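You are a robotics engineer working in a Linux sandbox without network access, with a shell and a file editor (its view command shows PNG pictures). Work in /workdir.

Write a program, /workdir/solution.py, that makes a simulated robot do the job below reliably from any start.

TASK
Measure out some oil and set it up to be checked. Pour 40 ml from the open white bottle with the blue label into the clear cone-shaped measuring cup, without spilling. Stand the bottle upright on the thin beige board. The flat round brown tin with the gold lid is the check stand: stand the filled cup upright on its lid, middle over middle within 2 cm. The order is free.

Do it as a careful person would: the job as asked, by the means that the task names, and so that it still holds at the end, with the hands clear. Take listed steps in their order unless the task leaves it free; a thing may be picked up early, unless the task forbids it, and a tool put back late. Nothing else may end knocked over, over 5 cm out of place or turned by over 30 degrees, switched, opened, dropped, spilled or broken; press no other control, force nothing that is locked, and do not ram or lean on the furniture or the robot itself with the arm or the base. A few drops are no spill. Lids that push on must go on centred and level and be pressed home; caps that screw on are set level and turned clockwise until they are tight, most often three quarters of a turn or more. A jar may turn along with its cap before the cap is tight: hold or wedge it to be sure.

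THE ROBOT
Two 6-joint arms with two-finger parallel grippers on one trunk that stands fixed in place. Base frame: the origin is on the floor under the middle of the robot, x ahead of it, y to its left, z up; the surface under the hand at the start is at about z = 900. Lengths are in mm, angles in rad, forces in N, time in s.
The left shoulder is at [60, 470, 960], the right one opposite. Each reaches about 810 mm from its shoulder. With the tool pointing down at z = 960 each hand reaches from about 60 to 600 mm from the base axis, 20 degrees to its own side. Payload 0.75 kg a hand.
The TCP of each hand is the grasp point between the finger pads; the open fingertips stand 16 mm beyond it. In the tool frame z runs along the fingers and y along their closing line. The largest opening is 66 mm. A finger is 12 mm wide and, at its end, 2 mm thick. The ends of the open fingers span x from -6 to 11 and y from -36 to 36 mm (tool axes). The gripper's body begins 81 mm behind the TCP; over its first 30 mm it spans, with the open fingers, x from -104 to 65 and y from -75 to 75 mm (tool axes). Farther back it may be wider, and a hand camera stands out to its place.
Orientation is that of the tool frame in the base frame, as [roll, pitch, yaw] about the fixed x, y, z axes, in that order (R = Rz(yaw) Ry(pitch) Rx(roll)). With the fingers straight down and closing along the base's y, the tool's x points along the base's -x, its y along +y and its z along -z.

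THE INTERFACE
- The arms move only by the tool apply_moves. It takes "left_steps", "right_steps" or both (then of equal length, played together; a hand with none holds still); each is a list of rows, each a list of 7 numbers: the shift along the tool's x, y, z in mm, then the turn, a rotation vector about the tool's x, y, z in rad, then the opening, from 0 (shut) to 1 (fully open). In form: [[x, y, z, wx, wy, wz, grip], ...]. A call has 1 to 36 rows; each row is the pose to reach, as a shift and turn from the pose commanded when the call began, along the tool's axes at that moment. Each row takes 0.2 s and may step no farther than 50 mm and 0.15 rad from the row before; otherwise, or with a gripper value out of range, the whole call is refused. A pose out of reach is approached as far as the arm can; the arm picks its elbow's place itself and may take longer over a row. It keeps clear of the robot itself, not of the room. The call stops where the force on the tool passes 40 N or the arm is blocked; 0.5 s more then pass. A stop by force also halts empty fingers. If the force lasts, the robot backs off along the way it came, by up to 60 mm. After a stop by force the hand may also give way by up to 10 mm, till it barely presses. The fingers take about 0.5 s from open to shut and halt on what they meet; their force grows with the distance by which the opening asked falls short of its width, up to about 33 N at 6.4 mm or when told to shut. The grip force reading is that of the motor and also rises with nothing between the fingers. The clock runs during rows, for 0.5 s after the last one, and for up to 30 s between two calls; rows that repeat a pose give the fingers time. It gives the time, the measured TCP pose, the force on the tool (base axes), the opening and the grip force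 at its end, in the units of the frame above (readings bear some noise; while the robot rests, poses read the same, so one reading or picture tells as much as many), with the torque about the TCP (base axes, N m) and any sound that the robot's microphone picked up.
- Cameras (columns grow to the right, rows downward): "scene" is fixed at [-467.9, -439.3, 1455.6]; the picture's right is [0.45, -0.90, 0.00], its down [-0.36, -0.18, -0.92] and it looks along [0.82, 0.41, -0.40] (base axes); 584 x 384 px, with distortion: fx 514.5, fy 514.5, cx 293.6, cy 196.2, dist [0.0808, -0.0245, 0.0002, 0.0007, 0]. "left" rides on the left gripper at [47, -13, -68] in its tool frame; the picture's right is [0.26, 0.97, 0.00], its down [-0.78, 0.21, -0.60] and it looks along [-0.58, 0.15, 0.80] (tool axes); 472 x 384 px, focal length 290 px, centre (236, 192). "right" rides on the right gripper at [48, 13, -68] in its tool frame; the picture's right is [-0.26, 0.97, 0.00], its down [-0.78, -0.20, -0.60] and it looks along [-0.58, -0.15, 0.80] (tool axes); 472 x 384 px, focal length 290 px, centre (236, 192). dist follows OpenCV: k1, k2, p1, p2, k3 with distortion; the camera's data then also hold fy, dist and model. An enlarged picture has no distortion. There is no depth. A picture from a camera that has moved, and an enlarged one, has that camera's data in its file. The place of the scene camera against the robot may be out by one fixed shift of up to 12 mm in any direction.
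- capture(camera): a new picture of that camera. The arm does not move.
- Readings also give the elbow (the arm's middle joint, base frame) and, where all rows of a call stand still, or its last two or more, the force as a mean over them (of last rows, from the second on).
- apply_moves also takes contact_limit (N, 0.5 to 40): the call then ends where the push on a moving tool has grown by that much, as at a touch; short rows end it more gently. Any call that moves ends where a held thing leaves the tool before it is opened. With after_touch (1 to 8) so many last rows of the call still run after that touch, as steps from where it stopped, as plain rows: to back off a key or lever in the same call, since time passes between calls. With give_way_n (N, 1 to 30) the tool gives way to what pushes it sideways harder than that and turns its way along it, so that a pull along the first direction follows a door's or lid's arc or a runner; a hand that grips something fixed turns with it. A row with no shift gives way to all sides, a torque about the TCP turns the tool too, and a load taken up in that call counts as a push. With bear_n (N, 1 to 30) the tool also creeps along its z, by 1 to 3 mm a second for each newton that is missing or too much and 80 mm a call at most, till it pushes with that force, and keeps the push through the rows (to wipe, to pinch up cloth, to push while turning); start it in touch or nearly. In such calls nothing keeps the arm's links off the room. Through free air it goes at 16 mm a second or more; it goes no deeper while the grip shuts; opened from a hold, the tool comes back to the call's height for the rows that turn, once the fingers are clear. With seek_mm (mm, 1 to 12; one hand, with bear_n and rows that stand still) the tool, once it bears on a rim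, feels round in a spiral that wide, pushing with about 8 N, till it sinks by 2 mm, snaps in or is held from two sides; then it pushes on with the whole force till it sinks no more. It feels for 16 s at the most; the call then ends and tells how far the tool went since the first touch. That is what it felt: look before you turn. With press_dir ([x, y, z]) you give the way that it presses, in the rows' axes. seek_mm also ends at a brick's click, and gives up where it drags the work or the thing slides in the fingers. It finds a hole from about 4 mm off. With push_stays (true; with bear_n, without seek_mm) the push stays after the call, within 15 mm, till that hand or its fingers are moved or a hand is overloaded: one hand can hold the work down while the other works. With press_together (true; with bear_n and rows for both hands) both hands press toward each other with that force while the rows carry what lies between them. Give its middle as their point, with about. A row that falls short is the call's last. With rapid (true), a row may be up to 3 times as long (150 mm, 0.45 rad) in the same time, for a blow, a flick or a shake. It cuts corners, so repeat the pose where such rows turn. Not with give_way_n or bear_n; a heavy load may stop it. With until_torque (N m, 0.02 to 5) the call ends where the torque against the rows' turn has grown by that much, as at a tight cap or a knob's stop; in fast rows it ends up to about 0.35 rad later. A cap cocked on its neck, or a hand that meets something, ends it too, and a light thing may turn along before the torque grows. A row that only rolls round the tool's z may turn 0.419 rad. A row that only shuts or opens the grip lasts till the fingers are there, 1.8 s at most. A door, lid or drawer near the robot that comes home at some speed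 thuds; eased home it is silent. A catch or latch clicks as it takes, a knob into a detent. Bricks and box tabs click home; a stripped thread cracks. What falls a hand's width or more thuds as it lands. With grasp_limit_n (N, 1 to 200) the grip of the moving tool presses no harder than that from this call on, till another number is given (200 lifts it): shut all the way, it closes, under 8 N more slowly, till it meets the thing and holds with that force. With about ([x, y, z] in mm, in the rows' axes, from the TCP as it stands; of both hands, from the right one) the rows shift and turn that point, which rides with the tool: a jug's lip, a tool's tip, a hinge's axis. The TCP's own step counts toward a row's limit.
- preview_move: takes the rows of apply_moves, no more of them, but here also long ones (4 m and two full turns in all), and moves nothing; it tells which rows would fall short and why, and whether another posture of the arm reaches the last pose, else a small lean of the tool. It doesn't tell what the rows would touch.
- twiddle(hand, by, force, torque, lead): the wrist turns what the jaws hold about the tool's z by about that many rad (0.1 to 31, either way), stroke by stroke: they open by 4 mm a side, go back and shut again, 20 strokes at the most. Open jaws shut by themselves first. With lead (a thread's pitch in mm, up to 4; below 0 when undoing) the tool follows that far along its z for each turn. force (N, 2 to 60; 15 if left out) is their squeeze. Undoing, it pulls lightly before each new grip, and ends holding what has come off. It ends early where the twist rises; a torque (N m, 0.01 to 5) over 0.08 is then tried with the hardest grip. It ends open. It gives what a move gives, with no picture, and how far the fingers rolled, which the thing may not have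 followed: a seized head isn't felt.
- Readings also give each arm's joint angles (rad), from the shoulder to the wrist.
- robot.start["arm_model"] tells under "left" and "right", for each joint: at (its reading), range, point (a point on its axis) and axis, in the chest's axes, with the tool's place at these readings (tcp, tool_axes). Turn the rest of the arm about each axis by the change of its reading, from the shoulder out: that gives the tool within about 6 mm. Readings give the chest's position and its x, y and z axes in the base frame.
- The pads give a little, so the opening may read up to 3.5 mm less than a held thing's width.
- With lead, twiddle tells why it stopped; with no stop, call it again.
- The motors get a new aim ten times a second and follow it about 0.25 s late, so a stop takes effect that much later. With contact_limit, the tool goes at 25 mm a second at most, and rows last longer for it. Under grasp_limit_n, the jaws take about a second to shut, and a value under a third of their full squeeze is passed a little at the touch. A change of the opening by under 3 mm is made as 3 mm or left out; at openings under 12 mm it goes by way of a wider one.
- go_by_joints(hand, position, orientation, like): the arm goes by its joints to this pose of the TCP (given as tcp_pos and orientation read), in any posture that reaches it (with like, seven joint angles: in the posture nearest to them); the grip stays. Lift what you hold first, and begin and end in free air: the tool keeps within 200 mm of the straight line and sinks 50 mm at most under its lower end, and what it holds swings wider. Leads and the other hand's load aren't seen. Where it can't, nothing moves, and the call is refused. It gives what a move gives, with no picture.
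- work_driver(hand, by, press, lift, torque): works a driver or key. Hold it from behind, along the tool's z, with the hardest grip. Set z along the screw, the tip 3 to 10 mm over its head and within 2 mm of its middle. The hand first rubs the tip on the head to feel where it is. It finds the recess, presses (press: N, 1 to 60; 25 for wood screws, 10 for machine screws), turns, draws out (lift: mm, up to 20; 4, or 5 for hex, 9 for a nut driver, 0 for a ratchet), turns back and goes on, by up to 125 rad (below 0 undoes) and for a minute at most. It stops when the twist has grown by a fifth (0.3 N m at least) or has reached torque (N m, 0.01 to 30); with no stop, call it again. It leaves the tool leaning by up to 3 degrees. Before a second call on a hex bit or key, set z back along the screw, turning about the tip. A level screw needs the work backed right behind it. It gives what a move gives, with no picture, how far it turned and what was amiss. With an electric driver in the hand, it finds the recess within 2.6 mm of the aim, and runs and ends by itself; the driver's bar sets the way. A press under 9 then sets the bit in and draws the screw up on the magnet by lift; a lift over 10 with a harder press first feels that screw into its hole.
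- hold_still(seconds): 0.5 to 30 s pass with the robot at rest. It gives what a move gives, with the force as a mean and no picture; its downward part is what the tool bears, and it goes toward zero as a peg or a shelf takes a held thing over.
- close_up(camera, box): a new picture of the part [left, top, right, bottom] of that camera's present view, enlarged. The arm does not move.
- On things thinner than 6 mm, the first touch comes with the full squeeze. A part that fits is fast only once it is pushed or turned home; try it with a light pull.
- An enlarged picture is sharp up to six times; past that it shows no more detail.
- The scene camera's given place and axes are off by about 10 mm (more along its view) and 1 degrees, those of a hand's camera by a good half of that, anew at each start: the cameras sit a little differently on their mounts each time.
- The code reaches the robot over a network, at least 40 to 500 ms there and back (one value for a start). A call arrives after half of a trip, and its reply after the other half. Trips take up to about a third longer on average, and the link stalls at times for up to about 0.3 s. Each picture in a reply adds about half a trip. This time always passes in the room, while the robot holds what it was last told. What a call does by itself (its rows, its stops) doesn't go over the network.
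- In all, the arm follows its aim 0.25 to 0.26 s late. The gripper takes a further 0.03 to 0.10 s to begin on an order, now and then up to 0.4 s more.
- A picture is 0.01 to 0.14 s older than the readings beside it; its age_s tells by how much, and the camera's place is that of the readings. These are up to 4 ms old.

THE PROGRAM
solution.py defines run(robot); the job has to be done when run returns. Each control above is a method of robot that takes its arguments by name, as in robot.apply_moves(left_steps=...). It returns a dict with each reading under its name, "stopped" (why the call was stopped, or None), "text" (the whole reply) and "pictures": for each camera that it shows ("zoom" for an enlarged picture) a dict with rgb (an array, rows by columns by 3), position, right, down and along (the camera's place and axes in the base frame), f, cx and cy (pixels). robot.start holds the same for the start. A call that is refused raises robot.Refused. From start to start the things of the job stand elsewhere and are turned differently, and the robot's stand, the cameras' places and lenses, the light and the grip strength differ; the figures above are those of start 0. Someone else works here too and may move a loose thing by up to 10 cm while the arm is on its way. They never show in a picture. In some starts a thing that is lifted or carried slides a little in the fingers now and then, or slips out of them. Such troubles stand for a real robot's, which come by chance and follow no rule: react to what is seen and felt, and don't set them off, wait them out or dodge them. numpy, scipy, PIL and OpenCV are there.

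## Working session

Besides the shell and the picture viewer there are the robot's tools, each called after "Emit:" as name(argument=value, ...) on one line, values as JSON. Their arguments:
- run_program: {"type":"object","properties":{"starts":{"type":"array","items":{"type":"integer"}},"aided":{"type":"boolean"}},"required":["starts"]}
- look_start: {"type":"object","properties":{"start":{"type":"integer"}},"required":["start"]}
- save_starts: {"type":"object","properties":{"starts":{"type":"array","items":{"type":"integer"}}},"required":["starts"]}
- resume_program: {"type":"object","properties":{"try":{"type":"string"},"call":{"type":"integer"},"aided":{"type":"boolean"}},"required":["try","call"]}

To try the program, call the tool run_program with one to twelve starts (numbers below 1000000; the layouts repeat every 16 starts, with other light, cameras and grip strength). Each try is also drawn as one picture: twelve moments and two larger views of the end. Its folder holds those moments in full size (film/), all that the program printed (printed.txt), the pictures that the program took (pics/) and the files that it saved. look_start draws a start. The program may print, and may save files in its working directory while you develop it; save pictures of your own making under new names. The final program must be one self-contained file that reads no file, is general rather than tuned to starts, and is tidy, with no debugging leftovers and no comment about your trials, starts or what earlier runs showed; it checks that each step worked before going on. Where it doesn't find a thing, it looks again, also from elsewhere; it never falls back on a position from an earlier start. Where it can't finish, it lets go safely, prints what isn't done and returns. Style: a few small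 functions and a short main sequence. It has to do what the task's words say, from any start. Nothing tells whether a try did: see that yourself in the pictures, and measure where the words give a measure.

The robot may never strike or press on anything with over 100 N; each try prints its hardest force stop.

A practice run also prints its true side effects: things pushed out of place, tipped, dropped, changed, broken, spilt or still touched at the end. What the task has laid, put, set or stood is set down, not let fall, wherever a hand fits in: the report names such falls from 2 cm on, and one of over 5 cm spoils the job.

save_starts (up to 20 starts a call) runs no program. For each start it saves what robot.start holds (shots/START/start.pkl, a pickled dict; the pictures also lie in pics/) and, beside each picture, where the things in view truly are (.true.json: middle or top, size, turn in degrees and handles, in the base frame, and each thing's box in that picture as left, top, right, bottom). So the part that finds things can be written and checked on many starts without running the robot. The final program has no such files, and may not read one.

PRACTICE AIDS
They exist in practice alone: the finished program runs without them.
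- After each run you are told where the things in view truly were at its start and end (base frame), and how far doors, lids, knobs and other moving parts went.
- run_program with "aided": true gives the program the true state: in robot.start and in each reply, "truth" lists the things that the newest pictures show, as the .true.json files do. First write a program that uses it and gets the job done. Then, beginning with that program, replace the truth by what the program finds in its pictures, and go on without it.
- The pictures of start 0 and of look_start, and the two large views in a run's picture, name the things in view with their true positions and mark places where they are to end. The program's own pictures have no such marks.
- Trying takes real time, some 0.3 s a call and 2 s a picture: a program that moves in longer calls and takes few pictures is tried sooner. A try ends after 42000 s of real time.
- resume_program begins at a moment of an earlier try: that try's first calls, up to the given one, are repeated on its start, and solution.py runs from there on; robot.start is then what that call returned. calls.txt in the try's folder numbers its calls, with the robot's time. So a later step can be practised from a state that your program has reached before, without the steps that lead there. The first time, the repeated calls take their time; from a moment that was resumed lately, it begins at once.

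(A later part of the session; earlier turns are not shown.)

```bash
cd /workdir; wc -l dev/parts/*.py; cat dev/parts/50_job.py
```

```text
  159 dev/parts/10_vision.py
  125 dev/parts/20_things.py
  114 dev/parts/30_cup.py
  177 dev/parts/40_hand.py
  354 dev/parts/50_job.py
  929 total


# ---------------------------------------------------------------- finding things

last_seen = {}


def sight(hand, shape, near, reach, leeway=0.0):
    """The thing's pose, if the hand's camera shows it standing within reach of a point."""
    view = hand.look(near + shape.middle * UP, shape.size + 2 * reach)
    pose, share = match_cup(view, near, reach) if shape is CUP else match_standing(view, shape, near, reach)
    share -= max(abs(pose.foot[2] - near[2]) - 15 - reach / 5, 0) / 100
    if share > shape.sure - leeway:
        return hand.level(pose) if share > shape.sure and shape is not OIL else pose


def resight(hand, shape, reach):
    """The same for a thing that should be near where it was last seen."""
    pose = sight(hand, shape, last_seen[shape.name], reach, leeway=0.1)
    if not pose:
        raise Trouble(f"the {shape.name} is no longer where it was")
    last_seen[shape.name] = pose.foot
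    return pose


def guesses(hand, shape):
    """Where the thing may be: where it was last seen, then whatever a sweep outward from there shows."""
    spots = grid([400, 280, 520], steps(400, 200), [BENCH])
    first = last_seen.get(shape.name, spots[2])
    if shape.name in last_seen:
        yield first
    costs = length((spots - first) * [3, 1, 0]) + 0.5 * length(spots - hand.shoulder)
    for spot in [first, *(spot for spot in spots[costs.argsort()] if length(spot - first) > 50)]:
        place = hand.vantage(spot, 290, 300)
        if length((place[:3] - hand.other.pos) * FLAT) > 200:
            hand.go(place, speed=45, within=60)
            pose = sight(hand, shape, spot, 150, leeway=0.15)
            if pose:
                yield np.r_[pose.foot[:2], spot[2]]


def find(hand, shape):
    """The pose at the first guess that a closer look confirms."""
    for guess in guesses(hand, shape):
        hand.go(hand.vantage(guess, 240, 230), within=40)
        pose = sight(hand, shape, guess, 45)
        if pose:
            last_seen[shape.name] = pose.foot
            return pose
    raise Trouble(f"the {shape.name} is not to be seen")


# ---------------------------------------------------------------- taking, carrying and setting down

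Grasp = namedtuple("Grasp", "shape height pitch force sure")
Load = namedtuple("Load", "grasp pose width origin")  # the pose is in the tool's frame

BOTTLE_GRASP = Grasp(BOTTLE, height=80, pitch=0.2, force=35, sure=0.42)
CUP_GRASP = Grasp(OIL, height=39, pitch=0.95, force=16, sure=0.55)
PADS = np.array([4.5, 0.0, 0.0])
RISE = np.array([0.0, 0.0, 1.0, 0.0, 0.0])


def held(hand):
    return Pose(hand.pos + hand.rot @ hand.load.pose.foot, hand.rot @ hand.load.pose.axes)


def in_tool(hand, pose):
    return Pose((pose.foot - hand.pos) @ hand.rot, hand.rot.T @ pose.axes)


def bringing(hand, goal, height=0.0, roll=0.0):
    """The place at which the held thing's axis, at this height over its foot, comes to the goal."""
    foot, axes = hand.load.pose
    return hand.placing(foot + height * axes[:, 2], goal, hand.load.grasp.pitch, roll)


def check_hold(hand):
    """Make sure that the thing still sits well in the fingers. Note how, and the pitch that keeps it upright."""
    grasp, expected = hand.load.grasp, held(hand)
    feet = expected.foot + grid(steps(4, 2), steps(4, 2), steps(20, 2))
    pose, share = match(hand.look(), grasp.shape, [Pose(feet, expected.axes)], lean=0.08)
    pose = in_tool(hand, pose)
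    if share < grasp.sure or length((along(pose, grasp.height) - PADS) * [1, 0, 1]) > 13:
        raise Trouble(f"the {grasp.shape.name} has slipped")
    upright = np.arcsin(-pose.axes[2, 2])
    if abs(upright - grasp.pitch) > 0.14:
        grasp = grasp._replace(pitch=max(upright, 0.1))
    hand.load = hand.load._replace(pose=pose, grasp=grasp)


def take(hand, grasp):
    """Come up to the thing along the fingers, looking again on the way, grip it and lift it."""
    foot = find(hand, grasp.shape).foot
    steepest = np.interp(hand.radius(foot), [640, 695], [1.0, 0.68])  # flatter fingers reach farther
    grasp = grasp._replace(pitch=min(grasp.pitch, steepest))
    for back in 110, 72, 48, 32, 16, 0:
        place = hand.backed(hand.placing(PADS, foot + grasp.height * UP, grasp.pitch), back)
        hand.go(place, speed=6 + back / 5, within=max(back / 8, 4.5))
        if back:
            foot = resight(hand, grasp.shape, max(0.6 * back, 12)).foot
    hand.squeeze(grasp.force)
    if hand.opening < 45:
        raise Trouble(f"the fingers missed the {grasp.shape.name}")
    hand.load = Load(grasp, in_tool(hand, Pose(foot, np.eye(3))), hand.opening, hand.pos)
    hand.go(hand.place + 40 * RISE, speed=10, within=10)
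    check_hold(hand)


def carry(hand, place):
    """Take the load there, rising first, and swinging the arm where it is drawn in the most."""
    if place[2] - hand.pos[2] > 20:
        hand.go(hand.place + (place[2] - hand.pos[2]) * RISE, speed=15, within=12)
    near, far = sorted((hand.pos, place[:3]), key=hand.radius)
    corner = hand.shoulder * FLAT + polar(hand.radius(near), hand.azimuth(far), max(near[2], far[2]))
    hand.go(np.r_[corner, place[3:]], speed=15, within=25)
    hand.go(place, speed=15, within=10)


def lower(hand):
    """Let the load down in short steps, until the hand no longer follows or slides on it. At first its joints stick."""
    slack, heights, width = 28 + max(hand.told[2] - hand.pos[2], 0), [hand.pos[2]] * 2, hand.opening
    while slack > 0 and heights[0] - heights[-1] < 100 and width - hand.opening < 0.8:
        hand.shift(-4 * RISE)
        heights.append(hand.pos[2])
        lately = heights[-3] - heights[-1]
        if lately < 0.9 and heights[0] - heights[-1] > 12:
            break
        slack = 7 if lately > 6.5 else slack - 4 + heights[-2] - heights[-1]
    hand.shift(8 * RISE)


def release(hand):
    """Open the fingers and take them clear."""
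    hand.load = None
    hand.squeeze(None)
    hand.shift(12 * RISE)
    hand.go(hand.backed(hand.place, 75), speed=10, within=25)
    hand.go(hand.place + max(BENCH + 250 - hand.pos[2], 0) * RISE, within=25)


def let_go(hand):
    """Put back whatever the hand still holds, and clear the bench."""
    troubles = Trouble, hand.robot.Refused
    with suppress(*troubles):
        if hand.load:
            home = hand.load.origin
            height = np.clip(length((home - hand.pos) * FLAT), 40, 65)
            carry(hand, np.r_[home + height * UP, hand.load.grasp.pitch, 0])
    with suppress(*troubles):
        if not hand.grip and hand.opening > 15:
            lower(hand)
    with suppress(*troubles):
        release(hand)
        hand.rest()


def off_middle(watcher, shape, base, seat, gap=0.0):
    """The way from a thing to the middle of its base, given about that base's pose and how far the thing is above it."""
    near = along(seat, TOPS[base.name]) + gap * UP
    view = watcher.look(near + shape.middle / 2 * UP, base.size + 20)
    pose, share = match_standing(view, shape, near, 48)
    view.hide(np.vstack(drawn(view, drum, pose, (33, 33), 0, 2 * shape.middle, 1, True)))
    seat, base_share = match(view, base, [Pose(seat.foot + grid(steps(21, 7), steps(21, 7), [0]), seat.axes)])
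    if min(share - shape.sure, base_share - base.sure) < -0.17:
        raise Trouble(f"the {shape.name} is not to be seen over the {base.name}")
    to_middle, ray = along(seat, TOPS[base.name]) - view.eye, pose.foot - view.eye
    return (to_middle - ray * (to_middle[2] + gap) / ray[2]) * FLAT


def watch(watcher, base):
    """Bring the hand's camera to bear on the base, and give the pose in which it shows that."""
    spot = last_seen[base.name] * FLAT + BENCH * UP
    for height in 260, 340, 200:
        watcher.go(watcher.vantage(spot, 300, height), speed=45, within=40)
        seat = sight(watcher, base, spot, 140, leeway=0.1)
        seat = seat and sight(watcher, base, seat.foot, 20, leeway=-0.1)
        if seat:
            return seat
    raise Trouble(f"the {base.name} is no longer where it was")


def stand(hand, watcher, base, tolerance):
    """Stand the load on the middle of the base, as the other hand's camera shows the two."""
    shape, goal = hand.load.grasp.shape, last_seen[base.name] * FLAT + (BENCH + TOPS[base.name]) * UP
    carry(hand, bringing(hand, goal + 75 * UP))
    check_hold(hand)
    seat, place = watch(watcher, base), bringing(hand, goal + 25 * UP)
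    hand.go(place, speed=10, within=10)
    miss = off_middle(watcher, shape, base, seat, gap=held(hand).foot[2] - goal[2])
    for _ in range(3):
        hand.go(place, speed=10, within=10)
        place = place + np.r_[miss, 0, 0]
        hand.go(place, speed=10, within=5)
        lower(hand)
        miss = off_middle(watcher, shape, base, seat)
        if length(miss) < 8:
            break
    if length(miss) < tolerance:
        last_seen[shape.name] = held(hand).foot
        release(hand)
        miss = off_middle(watcher, shape, base, seat)
    if length(miss) >= tolerance:
        raise Trouble(f"the {shape.name} is off the middle of the {base.name}")
    print(f"The {shape.name} stands on the {base.name}, {length(miss):.0f} mm from its middle.")


# ---------------------------------------------------------------- pouring

DOSE = 40.0
TIP = np.radians([0.0, 0.0, 0.0, 0.0, -1.0])


def over(hand, cup):
    """The place from which the bottle's mouth tips over the middle of the cup."""
    return bringing(hand, cup.foot + 127 * UP, MOUTH + 4, -np.pi / 2) * [1, 1, 1, 1, 0]


def off_course(hand, view, cup, place, reach):
    """What has to be added to the place to pour from, by where the view shows the bottle's mouth."""
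    foot, axes = held(hand)
    ought = foot + MOUTH * axes[:, 2] + (over(hand, cup) - place)[:3]
    pose, share = match_neck(view, ought, axes, reach)
    if share < NECK.sure:
        raise Trouble("the bottle's mouth is not to be seen")
    return np.r_[ought - along(pose, MOUTH), 0, 0]


class Gauge:
    """A hand's camera, kept on the cup and on the bottle's mouth above it."""

    def __init__(self, watcher):
        self.watcher = watcher
        find(watcher, CUP)
        self.cup = self.placed = resight(watcher, CUP, 20)
        self.first = self.look()
        self.volume = read_oil(self.first, self.cup)

    def look(self):
        return self.watcher.look(self.cup.foot + 90 * UP, 200)

    def read(self):
        """Look again and give the oil in the cup in ml; gain is what has come since the last look."""
        self.view = self.look()
        if not self.volume:
            shift = cup_shift(self.view, self.first, self.placed)
            if length(shift) > 12:
                raise Trouble("the cup is no longer where it was")
            self.cup = Pose(self.placed.foot + shift, self.placed.axes)
        before, self.volume = self.volume, read_oil(self.view, self.cup)
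        self.gain = max(self.volume - before, 0)
        return self.volume


def steer(hand, gauge, tip):
    """Tip on by this many degrees, keeping the mouth over the cup."""
    if hand.place[4] < -2.0:
        raise Trouble("no more oil comes")
    miss = off_course(hand, gauge.view, gauge.cup, hand.place, 15)
    hand.shift(tip * TIP + np.clip(0.6 * miss, -4, 4) * (length(miss) > 5))


def trickle(hand, gauge):
    """Tip on while the oil runs too slowly and back while it runs too fast, until most of the dose is in."""
    while gauge.read() + gauge.gain < DOSE - 12:
        steer(hand, gauge, max(0.75 - 0.16 * gauge.gain, -1) if gauge.volume else 1)
    hand.shift(-6 * TIP)
    hand.robot.hold_still(seconds=3)
    gauge.read()


def top_up(hand, gauge):
    """Add the rest in dashes, reading the oil at rest after each."""
    tip = 0.0
    while gauge.volume < DOSE - 1:
        steer(hand, gauge, tip)
        hand.play([hand.told + degrees * TIP for degrees in (3, 6, 6, 6, 6, 6, 6, 3, 0)])
        hand.robot.hold_still(seconds=3)
        wanted = np.clip((DOSE - gauge.read()) / 2, 1.2, 3)
        tip = np.clip(0.4 * (wanted - gauge.gain) + 0.09 * gauge.gain, -1.5, 1)


def pour(hand, watcher):
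    """Bring the bottle's mouth over the cup, by sight from the side, and fill that up to the dose."""
    for _ in range(2):
        gauge = Gauge(watcher)
        cup = gauge.cup
        place = over(hand, cup)
        aside = np.r_[turn(hand.azimuth(cup.foot) * UP) @ [-40, -80, hand.load.origin[2] + 65 - place[2]], 0, 0]
        beside = place + aside
        carry(hand, beside)
    check_hold(hand)
    try:
        hand.go(beside + 42 * TIP, speed=15, within=10)
        for now, then, reach in (1, 0.35, 60), (0.35, 0, 30):
            view = watcher.look(cup.foot + 170 * UP + now * aside[:3], 150 + 2 * reach)
            place = place + off_course(hand, view, cup, place, reach)
            hand.go(place + then * aside + 48 * TIP, speed=10)
        trickle(hand, gauge)
        top_up(hand, gauge)
    finally:
        hand.shift((np.degrees(hand.told[4]) + 40) * TIP + 35 * RISE, speed=15)
        hand.go(beside + 10 * RISE, speed=15, within=15)
    return gauge.volume


# ---------------------------------------------------------------- the job

def measure_out(left, right):
    """pour 40 ml of oil into the cup"""
    left.rest()
    right.rest()
    find(right, BOARD)
    find(left, CUP)
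    take(right, BOTTLE_GRASP)
    print(f"The cup holds {pour(right, left):.0f} ml.")


def stand_bottle(left, right):
    """stand the bottle on the board"""
    if not right.load:
        find(right, BOARD)
        take(right, BOTTLE_GRASP)
    stand(right, left, BOARD, tolerance=22)


def stand_cup(left, right):
    """stand the cup on the tin"""
    find(left, TIN)
    take(left, CUP_GRASP)
    stand(left, right, TIN, tolerance=15)


def attempt(step, left, right):
    for _ in range(8):
        try:
            step(left, right)
            return True
        except (Trouble, left.robot.Refused) as trouble:
            print(f"Trouble: {trouble}.")
            for hand in (right, left) if left.load else (left, right):
                let_go(hand)
    return False


def run(robot):
    last_seen.clear()
    left, right = Hand(robot, "left"), Hand(robot, "right")
    left.other, right.other = right, left
    to_do = [measure_out, stand_bottle, stand_cup]
    while to_do and attempt(to_do[0], left, right):
        del to_do[0]
    for step in to_do:
        print(f"Not done: {step.__doc__}.")
```

```bash
cd /workdir; cat dev/parts/40_hand.py
```

```text
# ---------------------------------------------------------------- the hands
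# A place is [x, y, z, pitch, roll]: the fingers always point away from the shoulder, which keeps the wrist calm.

# Outline of an open finger (tool frame): along one edge to the tip, across the tip, back along the other edge.
FINGER = np.array([[17.8, 48.5, -20], [10.6, 32.8, 16], [0.4, 32.7, 16], [-11.7, 35.7, -20]])


def aim(azimuth, pitch, roll=0.0):
    """Tool axes with the fingers along azimuth and pitched down, then rolled about them."""
    z, y = polar(np.cos(pitch), azimuth, -np.sin(pitch)), polar(1, azimuth + np.pi / 2)
    return np.column_stack([np.cross(y, z), y, z]) @ turn(roll * UP)


def camera_pose(picture):
    u, _, v = np.linalg.svd([picture["right"], picture["down"], picture["along"]])
    return np.array(picture["position"], float), u @ v


class Hand:
    def __init__(self, robot, side):
        self.robot, self.side, self.grip, self.skew = robot, side, 1.0, np.eye(3)
        start = robot.start
        self.shoulder = np.array(start["chest position"]) + start["arm_model"][side]["point"][1]
        self.read(start)
        self.told = self.place
        self.load = self.other = None
        self.whole = start["pictures"][side]
        eye, axes = camera_pose(self.whole)
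        self.given_mount = self.mount = (eye - self.pos) @ self.rot, axes @ self.rot
        rgb = self.whole["rgb"] + 5.0
        self.balance = np.median(rgb.mean(axis=2, keepdims=True) / rgb, axis=(0, 1))
        self.calibrate(self.whole)

    def read(self, reply):
        self.pos = np.array(reply[self.side + "_tcp_pos"], float)
        self.read_rot = Rotation.from_euler("xyz", reply[self.side + "_orientation"]).as_matrix()
        self.opening, self.joints = reply[self.side + "_opening"], np.array(reply[self.side + "_joint angles"])

    @property
    def rot(self):
        """The tool's axes: as read, put right by what the camera has seen of upright things."""
        roll = turn(self.place_with(self.read_rot)[4] * UP)
        return self.read_rot @ roll.T @ self.skew @ roll

    @property
    def place(self):
        return self.place_with(self.rot)

    def place_with(self, rot):
        level = aim(self.azimuth(self.pos), 0).T @ rot
        return np.r_[self.pos, np.arctan2(level[0, 2], level[2, 2]), np.arctan2(level[1, 0], level[1, 1])]

    def level(self, pose):
        """Take a thing that has been seen standing as the vertical. Returns its pose, put right."""
        right = np.cross(pose.axes[:, 2], UP)
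        self.skew = self.skew @ turn(right @ self.rot)
        return Pose(self.pos + turn(right) @ (pose.foot - self.pos), turn(right) @ pose.axes)

    def azimuth(self, point):
        return heading(point[:3] - self.shoulder)

    def radius(self, point):
        return length((point[:3] - self.shoulder) * FLAT)

    def axes(self, place):
        return aim(self.azimuth(place), *place[3:])

    def play(self, way, **options):
        """Command these places, one a row."""
        axes = self.axes(self.told)
        rows = [[*((place - self.told)[:3] @ axes), *Rotation.from_matrix(axes.T @ self.axes(place)).as_rotvec(),
                 self.grip] for place in way]
        if not self.arrived(self.robot.apply_moves(**{self.side + "_steps": np.array(rows).tolist()}, **options), way[-1]):
            if self.load:
                raise Trouble(f"the {self.side} arm does not reach")
            if length((way[-1] - self.place) * [1, 1, 1, 100, 100]) > 30:
                self.swing(way[-1])

    def swing(self, place):
        """Go by the joints, which also takes the wrist through its dead point."""
        orientation = Rotation.from_matrix(self.axes(place)).as_euler("xyz")
        self.arrived(self.robot.go_by_joints(hand=self.side, position=place[:3].tolist(), orientation=orientation.tolist(),
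                                             like=(self.joints * [1, 1, 1, 1, 0, 1, 0]).tolist()), place)

    def arrived(self, reply, place):
        """Take in a move's reply. Tells whether the arm could follow to the place."""
        self.read(reply)
        followed = not reply["stopped"] and "out of reach" not in reply["text"]
        self.told = place if followed else self.place_with(self.read_rot)
        if self.load and abs(self.opening - self.load.width) > 6:
            name, self.load = self.load.grasp.shape.name, None
            raise Trouble(f"the {name} has slipped out of the fingers")
        if reply["stopped"]:
            raise Trouble(f"the {self.side} arm {reply['stopped']}")
        return followed

    def shift(self, change, speed=30.0):
        """Change the commanded place along a straight line; speed is in mm a row."""
        goal = self.told + change
        turns = Rotation.from_matrix([self.axes(place) for place in line(self.told, goal, 20)])
        angle = 20 * (turns[:-1].inv() * turns[1:]).magnitude().max()
        rows = int(np.ceil(max(length(change[:3]) / speed, angle / min(speed / 200, 0.13), 1)))
        for part in np.array_split(line(self.told, goal, rows)[1:], 1 + rows // 37):
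            self.play(part)

    def go(self, place, speed=30.0, within=6.0):
        """Move, and make up for what the soft joints leave undone; a miss to the side counts threefold."""
        for _ in range(6):
            self.shift(place - self.place, speed)
            if length((place[:3] - self.pos) @ aim(self.azimuth(place), 0) * [1, 3, 1]) < within:
                return
        if length(place[:3] - self.pos) > within + 25:
            raise Trouble(f"the {self.side} hand does not get to its place")

    def rest(self):
        self.swing(np.r_[self.shoulder[:2] + [250, 0], BENCH + 280, 1.2, 0])

    def squeeze(self, force):
        """Shut the fingers with this force; with none, open them."""
        self.grip = float(not force)
        self.play([self.told], grasp_limit_n=force or 200)

    def backed(self, place, distance):
        """The place this far back on a gentle slope, or as far as the arm folds."""
        distance = np.clip(self.radius(place) - 205, 0, distance)
        return place + np.r_[polar(-distance, self.azimuth(place), distance / 4), 0, 0]

    def placing(self, point, goal, pitch, roll=0.0):
        """The place at which this point of the tool's frame comes to the goal."""
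        place = np.r_[goal, pitch, roll]
        for _ in range(3):
            place[:3] = goal - self.axes(place) @ point
        return place

    def view_of(self, picture):
        """The picture as a View, with the camera's mount as the fingers showed it."""
        eye, axes = camera_pose(picture)
        self.read_rot = axes.T @ self.given_mount[1]
        self.pos = eye - self.read_rot @ self.given_mount[0]
        hidden = [self.pos + polygon @ self.rot.T for polygon in self.fingers if self.grip == 1]
        return View(picture, self.pos + self.rot @ self.mount[0], self.mount[1] @ self.rot.T, hidden, self.balance)

    def look(self, at=None, across=None):
        """A new view; with a point and a size in mm, an enlarged one of that part."""
        if at is None:
            return self.view_of(self.robot.capture(camera=self.side)["pictures"][self.side])
        whole = self.whole
        q = self.mount[1] @ ((at - self.pos) @ self.rot - self.mount[0])
        size = np.array(whole["rgb"].shape[1::-1], float)
        half = size / 2 * np.clip(across * whole["f"] / max(q[2], 1) / size[1], 0.2, 1)
        middle = np.clip([whole["cx"], whole["cy"]] + whole["f"] * q[:2] / max(q[2], 1), half, size - half)
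        box = [int(round(v)) for v in (*(middle - half), *(middle + half))]
        return self.view_of(self.robot.close_up(camera=self.side, box=box)["pictures"]["zoom"])

    def vantage(self, point, away, height):
        """The place from which the camera, this far away and this high, sees a spot just under the fingertips."""
        reach, way = self.radius(point), self.azimuth(point)
        radius = np.clip(reach - away, 120, 455)
        pitch = min(np.arctan2(height, reach - radius) + 0.37, np.pi / 2)
        return self.placing(self.mount[0] * [1, 0, 1], self.shoulder * FLAT + polar(radius, way, BENCH + height), pitch)

    def calibrate(self, picture):
        """Find how the camera really sits on the gripper, from the outline of the open fingers."""
        eye, axes = self.given_mount
        view = View(picture, eye, axes)
        edges = [line(a, b, n) for finger in (FINGER[::-1], FINGER * [1, -1, 1])
                 for a, b, n in zip(finger, finger[1:], (12, 5, 12))]
        shifts = grid(steps(18, 2), steps(14, 2), steps(15, 5))
        eye_shift = shifts[view.contrast([view.light] * 6, [edge - shifts[:, None] for edge in edges], 4, 0.5).argmax()]
        x, _ = fit_edges(view, [view.light] * 6,
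                         lambda x: [(edge - eye - eye_shift - x[:3]) @ turn(x[3:]) + eye for edge in edges],
                         np.array([5, 5, 5, 0.006, 0.006, 0.006]), 0.4, 10)
        self.mount = eye + eye_shift + x[:3], axes @ turn(x[3:]).T
        whole = np.vstack([1.9 * FINGER[0] - 0.9 * FINGER[1], FINGER[1:3], 2.2 * FINGER[3] - 1.2 * FINGER[2], [-20, 70, -50]])
        self.fingers = [whole, whole * [1, -1, 1]]
```

```bash
cd /workdir; cat dev/parts/10_vision.py dev/parts/20_things.py dev/parts/30_cup.py
```

```text
"""Pour 40 ml of oil into the measuring cup, stand the bottle on the board and the cup on the tin.

The right hand handles the bottle. The left hand's camera watches the pour; then that hand carries the cup.
Things are found by matching their known shapes in the hands' pictures. Lengths are in mm, angles in rad.
"""
from collections import namedtuple
from contextlib import suppress

import cv2
import numpy as np
from scipy.ndimage import maximum_filter
from scipy.optimize import least_squares
from scipy.spatial.transform import Rotation

BENCH = 900.0
UP = np.array([0.0, 0.0, 1.0])
FLAT = np.array([1.0, 1.0, 0.0])

Pose = namedtuple("Pose", "foot axes")


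class Trouble(Exception):
    """A step did not work out."""


# ---------------------------------------------------------------- geometry

def turn(vector):
    return Rotation.from_rotvec(vector).as_matrix()


def length(v):
    return np.linalg.norm(v, axis=-1)


def unit(v):
    return v / length(v)[..., None]


def heading(v):
    return np.arctan2(v[..., 1], v[..., 0])


def polar(radius, angle, z=0.0):
    return np.stack(np.broadcast_arrays(radius * np.cos(angle), radius * np.sin(angle), z), axis=-1)


def line(a, b, n):
    return np.linspace(a, b, n + 1, axis=-2)


def arc(radius, z, first, last, n=16):
    return polar(radius, np.linspace(first, last, n + 1, axis=-1), z)


def grid(*axes):
    return np.stack(np.meshgrid(*axes, indexing="ij"), axis=-1).reshape(-1, len(axes)).astype(float)


def steps(reach, step):
    return np.arange(-reach, reach + step / 2, step)


def facing(eye, radius):
    """The angles between which the eye sees an upright cylinder's wall."""
    half = np.arccos(np.minimum(radius / length(eye[..., :2]), 1))
    return heading(eye) - half, heading(eye) + half


# ---------------------------------------------------------------- pictures

def disk(size):
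    return cv2.getStructuringElement(cv2.MORPH_ELLIPSE, (int(size) // 2 * 2 + 1,) * 2)


class View:
    """A picture with its camera. What is hidden, as by the fingers, reads as NaN."""

    def __init__(self, picture, eye, axes, hidden=(), balance=1.0):
        self.eye, self.axes, self.f = eye, axes, picture["f"]
        self.centre = np.array([picture["cx"], picture["cy"]])
        self.rgb = rgb = cv2.GaussianBlur(np.float32(picture["rgb"] * balance), (0, 0), 0.7)
        self.light = np.log(rgb.mean(axis=2) + 10)
        red, green, blue = np.log(np.moveaxis(rgb, 2, 0) + 25)
        self.warm, self.red, self.yellow = red - blue, red - green, green - blue
        self.shown = np.ones(rgb.shape[:2], bool)
        for polygon in hidden:
            self.hide(polygon)

    def hide(self, polygon):
        mask = cv2.fillPoly(np.zeros(self.shown.shape, np.uint8), [np.int32(self.project(polygon))], 1)
        self.shown &= cv2.dilate(mask, np.ones((5, 5), np.uint8)) == 0

    def project(self, points):
        q = (points - self.eye) @ self.axes.T
        return self.centre + self.f * q[..., :2] / np.maximum(q[..., 2:], 1.0)

    def scale(self, point):
        """Pixels to the mm at this point."""
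        return self.f / max((point - self.eye) @ self.axes[2], 30.0)

    def sample(self, channel, pixels):
        image = np.where(self.shown, channel, np.nan).astype(np.float32)
        rows = np.float32(pixels - 0.5).reshape(-1, *pixels.shape[-2:])
        values = [cv2.remap(image, part, None, cv2.INTER_LINEAR, borderValue=np.nan)
                  for part in np.array_split(rows, 1 + len(rows) // 30000)]
        return np.concatenate(values).reshape(pixels.shape[:-1])

    def excess(self, channel, points):
        """The mean of the channel over the first half of the points, less that over the second half."""
        on, off = np.split(self.sample(channel, self.project(points)), 2, axis=-1)
        return np.nan_to_num(on - off).mean(axis=-1)

    def trace(self, curves):
        """Middles of the curves' segments in the picture, and their normals (to the left of the way)."""
        ends = [self.project(curve) for curve in curves]
        middle = np.concatenate([e[..., 1:, :] + e[..., :-1, :] for e in ends], axis=-2) / 2
        way = unit(np.concatenate([np.diff(e, axis=-2) for e in ends], axis=-2) + 1e-9)
        return middle, way[..., ::-1] * [1, -1]

    def contrast(self, channels, curves, gap, strong):
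        """From -1 to 1: how clearly each curve's channel is higher on its left, gap pixels to each side."""
        rises = []
        for channel, curve in zip(channels, curves):
            middle, normal = self.trace([curve])
            rises.append(self.sample(channel, middle + gap * normal) - self.sample(channel, middle - gap * normal))
        return np.clip(np.nan_to_num(np.concatenate(rises, axis=-1)) / strong, -1, 1).mean(axis=-1)

    def edges(self, channel, curve, reach):
        """The steepest rise across each segment of the curve, within reach: where it is, and how high."""
        middle, normal = self.trace([curve])
        offsets = steps(np.ceil(reach) + 1.5, 0.5)
        profile = self.sample(channel, middle[:, None] + normal[:, None] * offsets[:, None])
        rise = np.nan_to_num(profile[:, 6:] - profile[:, :-6])
        offsets, top = offsets[3:-3], rise.max(axis=1)
        near = np.abs(offsets - offsets[rise.argmax(axis=1), None]) <= 1.5
        crest = np.maximum(rise - 0.5 * top[:, None], 0) * near + 1e-9
        return middle + normal * (crest @ offsets / crest.sum(axis=1))[:, None], top


def fit_edges(view, channels, outline, spread, strong, reach, close=1.5):
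    """Bend the curves outline(x) onto edges that have their channel's higher value on the left.

    x starts at zero and is held there by spread. Returns x and the share of the outline in view that lies on an edge."""
    x = np.zeros(len(spread))
    for span in np.maximum(reach * np.array([1, 0.6, 0.3, 0.1]), 2):
        found = [view.edges(channel, curve, span) for channel, curve in zip(channels, outline(x))]
        edge, rise = map(np.concatenate, zip(*found))
        weight, normal = np.clip(rise / strong, 0, 1), view.trace(outline(x))[1]

        def misses(x):
            return ((view.trace(outline(x))[0] - edge) * normal).sum(axis=1)

        def residuals(x):
            return np.r_[weight * np.arcsinh(2 * misses(x)), x / spread]

        x = least_squares(residuals, x, x_scale=spread, max_nfev=10).x
    in_view = np.isfinite(view.sample(view.light, view.trace(outline(x))[0]))
    return x, np.mean((weight > 0.5) & (np.abs(misses(x)) < close)) / max(in_view.mean(), 0.6)


# ---------------------------------------------------------------- things with a coloured outline
# An outline is given in the thing's own frame, for an eye at a given place, with the warmer colour on its left.

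Shape = namedtuple("Shape", "name outline colours middle size step strong sure turns", defaults=[1])

MOUTH, RING = 158.0, 141.0
TOPS = {"tin": 28.0, "board": 6.0}
OIL_FLOOR, OIL_MARK = 1.0, 17.7


def drum(eye, radii, low, high, n, over_top):
    """An upright cone, anticlockwise; its upper edge is the far one (over_top) or the near one."""
    first, last = facing(eye, radii[0])
    foot, top = arc(radii[0], low, first, last), arc(radii[1], high, last, first + 2 * np.pi * over_top)
    return [foot, line(foot[..., -1, :], top[..., 0, :], n), top, line(top[..., -1, :], foot[..., 0, :], n)]


def bottle_outline(eye):
    """The blue label, and the two edges of the thickened yellow ring."""
    label = [curve[..., ::-1, :] for curve in drum(eye, (30.0, 30.0), 31.0, 94.5, 12, over_top=False)]
    front, half = heading(eye), 4.3 * length(eye - RING * UP)[..., None] / length(eye[..., :2])[..., None]
    return [*label, arc(15, RING - half, front - 0.9, front + 0.9, 8), arc(15, RING + half, front + 0.9, front - 0.9, 8)]


def bottle_colours(view, scale):
    """The label without its lettering and gloss, and the ring thickened by 5 mm."""
    label = cv2.morphologyEx(np.clip(view.warm, -0.25, 0.05), cv2.MORPH_OPEN, disk(6 * scale))
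    return [label] * 4 + [cv2.dilate(np.clip(view.warm, 0.3, 0.6), disk(5 * scale))] * 2


def colours(*names):
    return lambda view, scale: [getattr(view, name) for name in names]


def neck_outline(eye):
    """The yellow ring under the neck, and the dark opening."""
    front = heading(eye)
    return [arc(15.45, RING, front, front + 2 * np.pi, 32), arc(11.15, MOUTH, front + 2 * np.pi, front, 32)]


def tin_outline(eye):
    return drum(eye, (50.0, 50.0), 0.0, TOPS["tin"], 7, over_top=True)


def board_outline(eye):
    corners = np.array([[70, -45, 0], [70, 45, 0], [-70, 45, 0], [-70, -45, 0]])
    sides = [(line(a, b, 12), (a + b) / 2) for a, b in zip(corners, np.roll(corners, -1, axis=0))]
    return [side + TOPS["board"] * UP * ((eye - middle) @ middle < 0)[..., None, None] for side, middle in sides]


def board_colours(view, scale):
    """Warmth, or the glare that bleaches it."""
    return [view.warm + 0.8 * np.maximum(view.light - np.log(180), 0)] * 4


def oil_radius(z):
    return 25.3 + 0.07 * z


def oil_outline(eye, level=OIL_MARK):
    """The oil's outline, and the near edge of its surface, below which it looks redder."""
    first, last = facing(eye, 26)
    return [*drum(eye, (oil_radius(OIL_FLOOR), oil_radius(level)), OIL_FLOOR, level, 4, over_top=True),
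            arc(oil_radius(level), level, last - 0.3, first + 0.3, 28)]


BOTTLE = Shape("bottle", bottle_outline, bottle_colours, middle=65, size=190, step=6, strong=0.13, sure=0.72)
NECK = Shape("neck", neck_outline, colours("yellow", "light"), middle=MOUTH, size=100, step=2.5, strong=0.2, sure=0.6)
TIN = Shape("tin", tin_outline, colours(*["warm"] * 4), middle=20, size=190, step=6, strong=0.3, sure=0.65)
BOARD = Shape("board", board_outline, board_colours, middle=0, size=230, step=7, strong=0.18, sure=0.7, turns=18)
OIL = Shape("cup", oil_outline, colours("red", "red", "yellow", "red", "red"),
            middle=15, size=130, step=4, strong=0.1, sure=0.56)


def along(pose, height):
    return pose.foot + height * pose.axes[:, 2]


def drawn(view, outline, pose, *more):
    """The outline in the base frame; pose.foot may hold many places."""
    eye = (view.eye - pose.foot) @ pose.axes
    return [pose.foot[..., None, :] + curve @ pose.axes.T for curve in outline(eye, *more)]


def nudged(pose, x, middle):
    """The pose shifted by x[:3] and turned by x[3:6] about the thing's middle."""
    axes = turn(x[3:6]) @ pose.axes
    return Pose(pose.foot + x[:3] + middle * (pose.axes[:, 2] - axes[:, 2]), axes)


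def match(view, shape, poses, lean=0.03):
    """The best of these poses, fitted to the picture's edges, and the share of its outline that is seen."""
    scale = view.scale(along(poses[0], shape.middle).mean(axis=0))
    channels, gap = shape.colours(view, scale), 0.8 * shape.step * scale
    scores = np.array([view.contrast(channels, drawn(view, shape.outline, pose), gap, shape.strong) for pose in poses])
    fits = []
    for _ in range(6):
        which, where = np.unravel_index(scores.argmax(), scores.shape)
        pose = Pose(poses[which].foot[where], poses[which].axes)
        x, share = fit_edges(view, channels, lambda x: drawn(view, shape.outline, nudged(pose, x, shape.middle)),
                             np.array([15, 15, 15, lean, lean, 0.1]), shape.strong, 1.5 * gap, max(1.5, 0.9 * scale))
        fits.append((nudged(pose, x, shape.middle), share))
        if share > shape.sure + 0.12:
            break
        scores[:, length(poses[which].foot - pose.foot) < 3 * shape.step] -= 1
    return max(fits, key=lambda fit: fit[1])


def match_standing(view, shape, near, reach):
    """The same for a thing that stands upright within reach of a point. A wide search also allows for a tilted camera."""
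    feet = near + grid(steps(reach, shape.step), steps(reach, shape.step), 15 * steps(reach // 45, 1))
    return match(view, shape, [Pose(feet, turn(UP * np.pi * k / shape.turns)) for k in range(shape.turns)])


def match_neck(view, near, axes, reach):
    """The same for the bottle's neck, with its mouth within reach of a point and leaning about like these axes."""
    mouths = near + grid(steps(reach, NECK.step), steps(reach, NECK.step), steps(reach, 15)) @ view.axes
    leaning = [turn(lean @ view.axes[:2]) @ axes for lean in grid(steps(0.12, 0.12), steps(0.12, 0.12))]
    poses = [Pose(mouths - MOUTH * axes[:, 2], axes) for axes in leaning]
    fits = [match(view, NECK, poses, lean=0.08)]
    if fits[0][1] < NECK.sure + 0.1:
        fits += [match(view, NECK, [pose], lean=0.08) for pose in poses]
    return max(fits, key=lambda fit: fit[1])


# ---------------------------------------------------------------- the clear cup and its oil

CUP = Shape("cup", None, None, middle=38, size=115, step=None, strong=None, sure=0.6)
TICKS = np.array([11.8, 21.9, 31.6, 40.6, 49.3, 57.6, 65.6])  # heights of 25, 50 ... 175 ml


def cup_radius(z):
    return 27.7 + 0.0707 * z


def cup_marks():
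    """Points on the ticks and then between them; the same for the three number tags."""
    angles, heights = np.r_[grid([-0.61, -0.44, -0.26], TICKS), grid([-0.09], TICKS[1::2])].T
    ticks = [polar(cup_radius(heights + above), angles, heights + above) for above in (0, 4.4)]
    along, heights, side = grid([3, 6, 9, 12], TICKS[1::2], [-1, 1]).T
    tags = [np.c_[cup_radius(heights) + 0.4, along, heights + side * away] for away in (0.8, 7)]
    return np.vstack(ticks), np.vstack(tags)


def cup_outline(eye, inward):
    """Points along the cup's two sides and then round its foot, this far inside its outline."""
    first, last = facing(eye, 30)
    z = np.linspace(6, 72, 12)
    sides = [polar(cup_radius(z) - inward, angle[..., None], z) for angle in (first, last)]
    return np.concatenate([*sides, arc(cup_radius(0) - inward, inward / 2, first + 0.3, last - 0.3, 15)], axis=-2)


def cup_cues(view, scale):
    """Maps of thin dark lines, of print and of wider dark bands, each from 0 to 1."""
    def cue(image, kind, size, strong):
        return np.minimum(cv2.morphologyEx(image, kind, disk(size)) / strong, 1)

    return (cue(view.light, cv2.MORPH_BLACKHAT, max(2.6 * scale, 5), 0.2),
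            cue(view.light, cv2.MORPH_GRADIENT, max(2 * scale, 3), 0.5),
            cue(cv2.GaussianBlur(view.light, (0, 0), 0.6 * scale), cv2.MORPH_BLACKHAT, 8 * scale, 0.08))


def climb(score, starts, spread):
    """Improve each start by ever smaller trial steps. Returns the best one and its score."""
    draw = np.random.default_rng(0).normal
    for shrink in 0.75 ** np.arange(10):
        trials = starts[:, None] + shrink * np.r_[[0 * spread[0]], draw(size=(120, len(spread))) @ spread]
        scores = score(trials.reshape(-1, len(spread))).reshape(len(starts), -1)
        starts = trials[np.arange(len(starts)), scores.argmax(axis=1)]
    return starts[scores.max(axis=1).argmax()], scores.max()


def match_cup(view, near, reach, yaws=np.radians(np.arange(0, 360, 10))):
    """The pose that best explains ticks, tags and sides within reach of a point, and how well it does (about 1 if clearly)."""
    middle = CUP.middle * UP
    ray = near + middle - view.eye
    across = polar(1, heading(ray) + np.pi / 2)
    lines, lettering, bands = cup_cues(view, view.scale(near + middle))
    ticks, tags = cup_marks()

    def marks(at, axes):
        return (view.excess(lines, at[:, None] + (ticks - middle) @ axes)
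                + view.excess(lettering, at[:, None] + (tags - middle) @ axes))

    def glass(at, axes):
        outside, band, inside = (view.project(at[:, None] + (cup_outline(view.eye - at, inward) - middle) @ axes)
                                 for inward in (-3, 2.2, 8))
        dark = view.sample(bands, band) - (view.sample(bands, outside) + view.sample(bands, inside)) / 2
        shade = (view.sample(view.light, outside) - view.sample(view.light, inside)) / 0.09
        return np.nan_to_num(dark[:, :24]).mean(axis=1) + np.nan_to_num(2 * shade / (1 + shade ** 4) ** 0.75 / 1.2).mean(axis=1)

    def score(x):
        lean = turn(x[:, 3:] * FLAT).swapaxes(1, 2)
        doubt = ((x[:, 2] - near[2] - CUP.middle) / 9) ** 2 + (length(x[:, 3:5]) / 0.04) ** 2
        return marks(x[:, :3], turn(-x[:, 3:] * UP) @ lean) + glass(x[:, :3], lean) - 0.02 * doubt

    far, wide = steps(reach, 1.4), steps(reach, 2.5)
    spots = near + middle + grid(far, wide, [0]) @ turn(-heading(ray) * UP)
    scores = np.tile(glass(spots, np.eye(3)), (len(yaws), 1))
    likely = np.argsort(-scores[0])[:1500]
    scores[:, likely] += [marks(spots[likely], turn(-yaw * UP)) for yaw in yaws]
    cube = scores.reshape(len(yaws), len(far), len(wide))
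    peaks = np.flatnonzero(cube == maximum_filter(cube, 5))
    which, where = np.divmod(peaks[np.argsort(-scores.flat[peaks])[:24]], len(spots))
    spread = np.diag([0, 0, 0, 0.015, 0.015, 0.07])
    spread[:3, :3] = 0.035 * ray, 1.5 * across, np.cross(unit(ray), across)
    x, best = climb(score, np.c_[spots[where], np.outer(yaws[which], UP)], spread)
    axes = turn(x[3:] * FLAT) @ turn(x[3:] * UP)
    return Pose(x[:3] - axes @ middle, axes), best / 2.4


def read_oil(view, cup):
    """The oil's volume in ml."""
    channels, gap = [view.yellow] * 4 + [view.red], 1.8 * view.scale(cup.foot)
    tries = grid(steps(6, 2), steps(7.5, 1.5), steps(15, 15), np.arange(1.5, 36, 1))
    feet = cup.foot + tries[:, :3] @ [*view.axes[:2], unit(cup.foot - view.eye)]
    scores = view.contrast(channels, drawn(view, oil_outline, Pose(feet, cup.axes), tries[:, 3:]), gap, 0.15)
    if scores.max() < 0.25:
        return 0.0
    cup, level = Pose(feet[scores.argmax()], cup.axes), tries[scores.argmax(), 3]
    x, _ = fit_edges(view, channels, lambda x: drawn(view, oil_outline, nudged(cup, x, OIL.middle), level + x[6]),
                     np.array([8, 8, 8, 0.02, 0.02, 0.01, 3]), 0.1, 1.5 * gap)
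    return float(np.interp(level + x[6], np.r_[OIL_FLOOR, TICKS], 25 * np.arange(8)))


def cup_detail(view, cup, margin):
    """The fine dark lines in and round the cup, drawn at 0.7 mm to the pixel."""
    across, down = steps(30 + margin, 0.7), steps(42 + margin, 0.7)
    pixels = view.project(along(cup, CUP.middle) + grid(across, down) @ view.axes[:2]).reshape(len(across), -1, 2)
    patch = cv2.GaussianBlur(np.nan_to_num(view.sample(view.light, pixels), nan=4.5), (0, 0), 0.8)
    return np.clip(cv2.medianBlur(patch, 5) - patch, -0.1, 0.1)


def cup_shift(view, earlier, cup):
    """How far across the picture the cup has gone since an earlier view."""
    likeness = cv2.matchTemplate(cup_detail(view, cup, 35), cup_detail(earlier, cup, 0), cv2.TM_CCOEFF_NORMED)
    return 0.7 * (np.array(cv2.minMaxLoc(likeness)[3][::-1]) - len(likeness) // 2) @ view.axes[:2]
```

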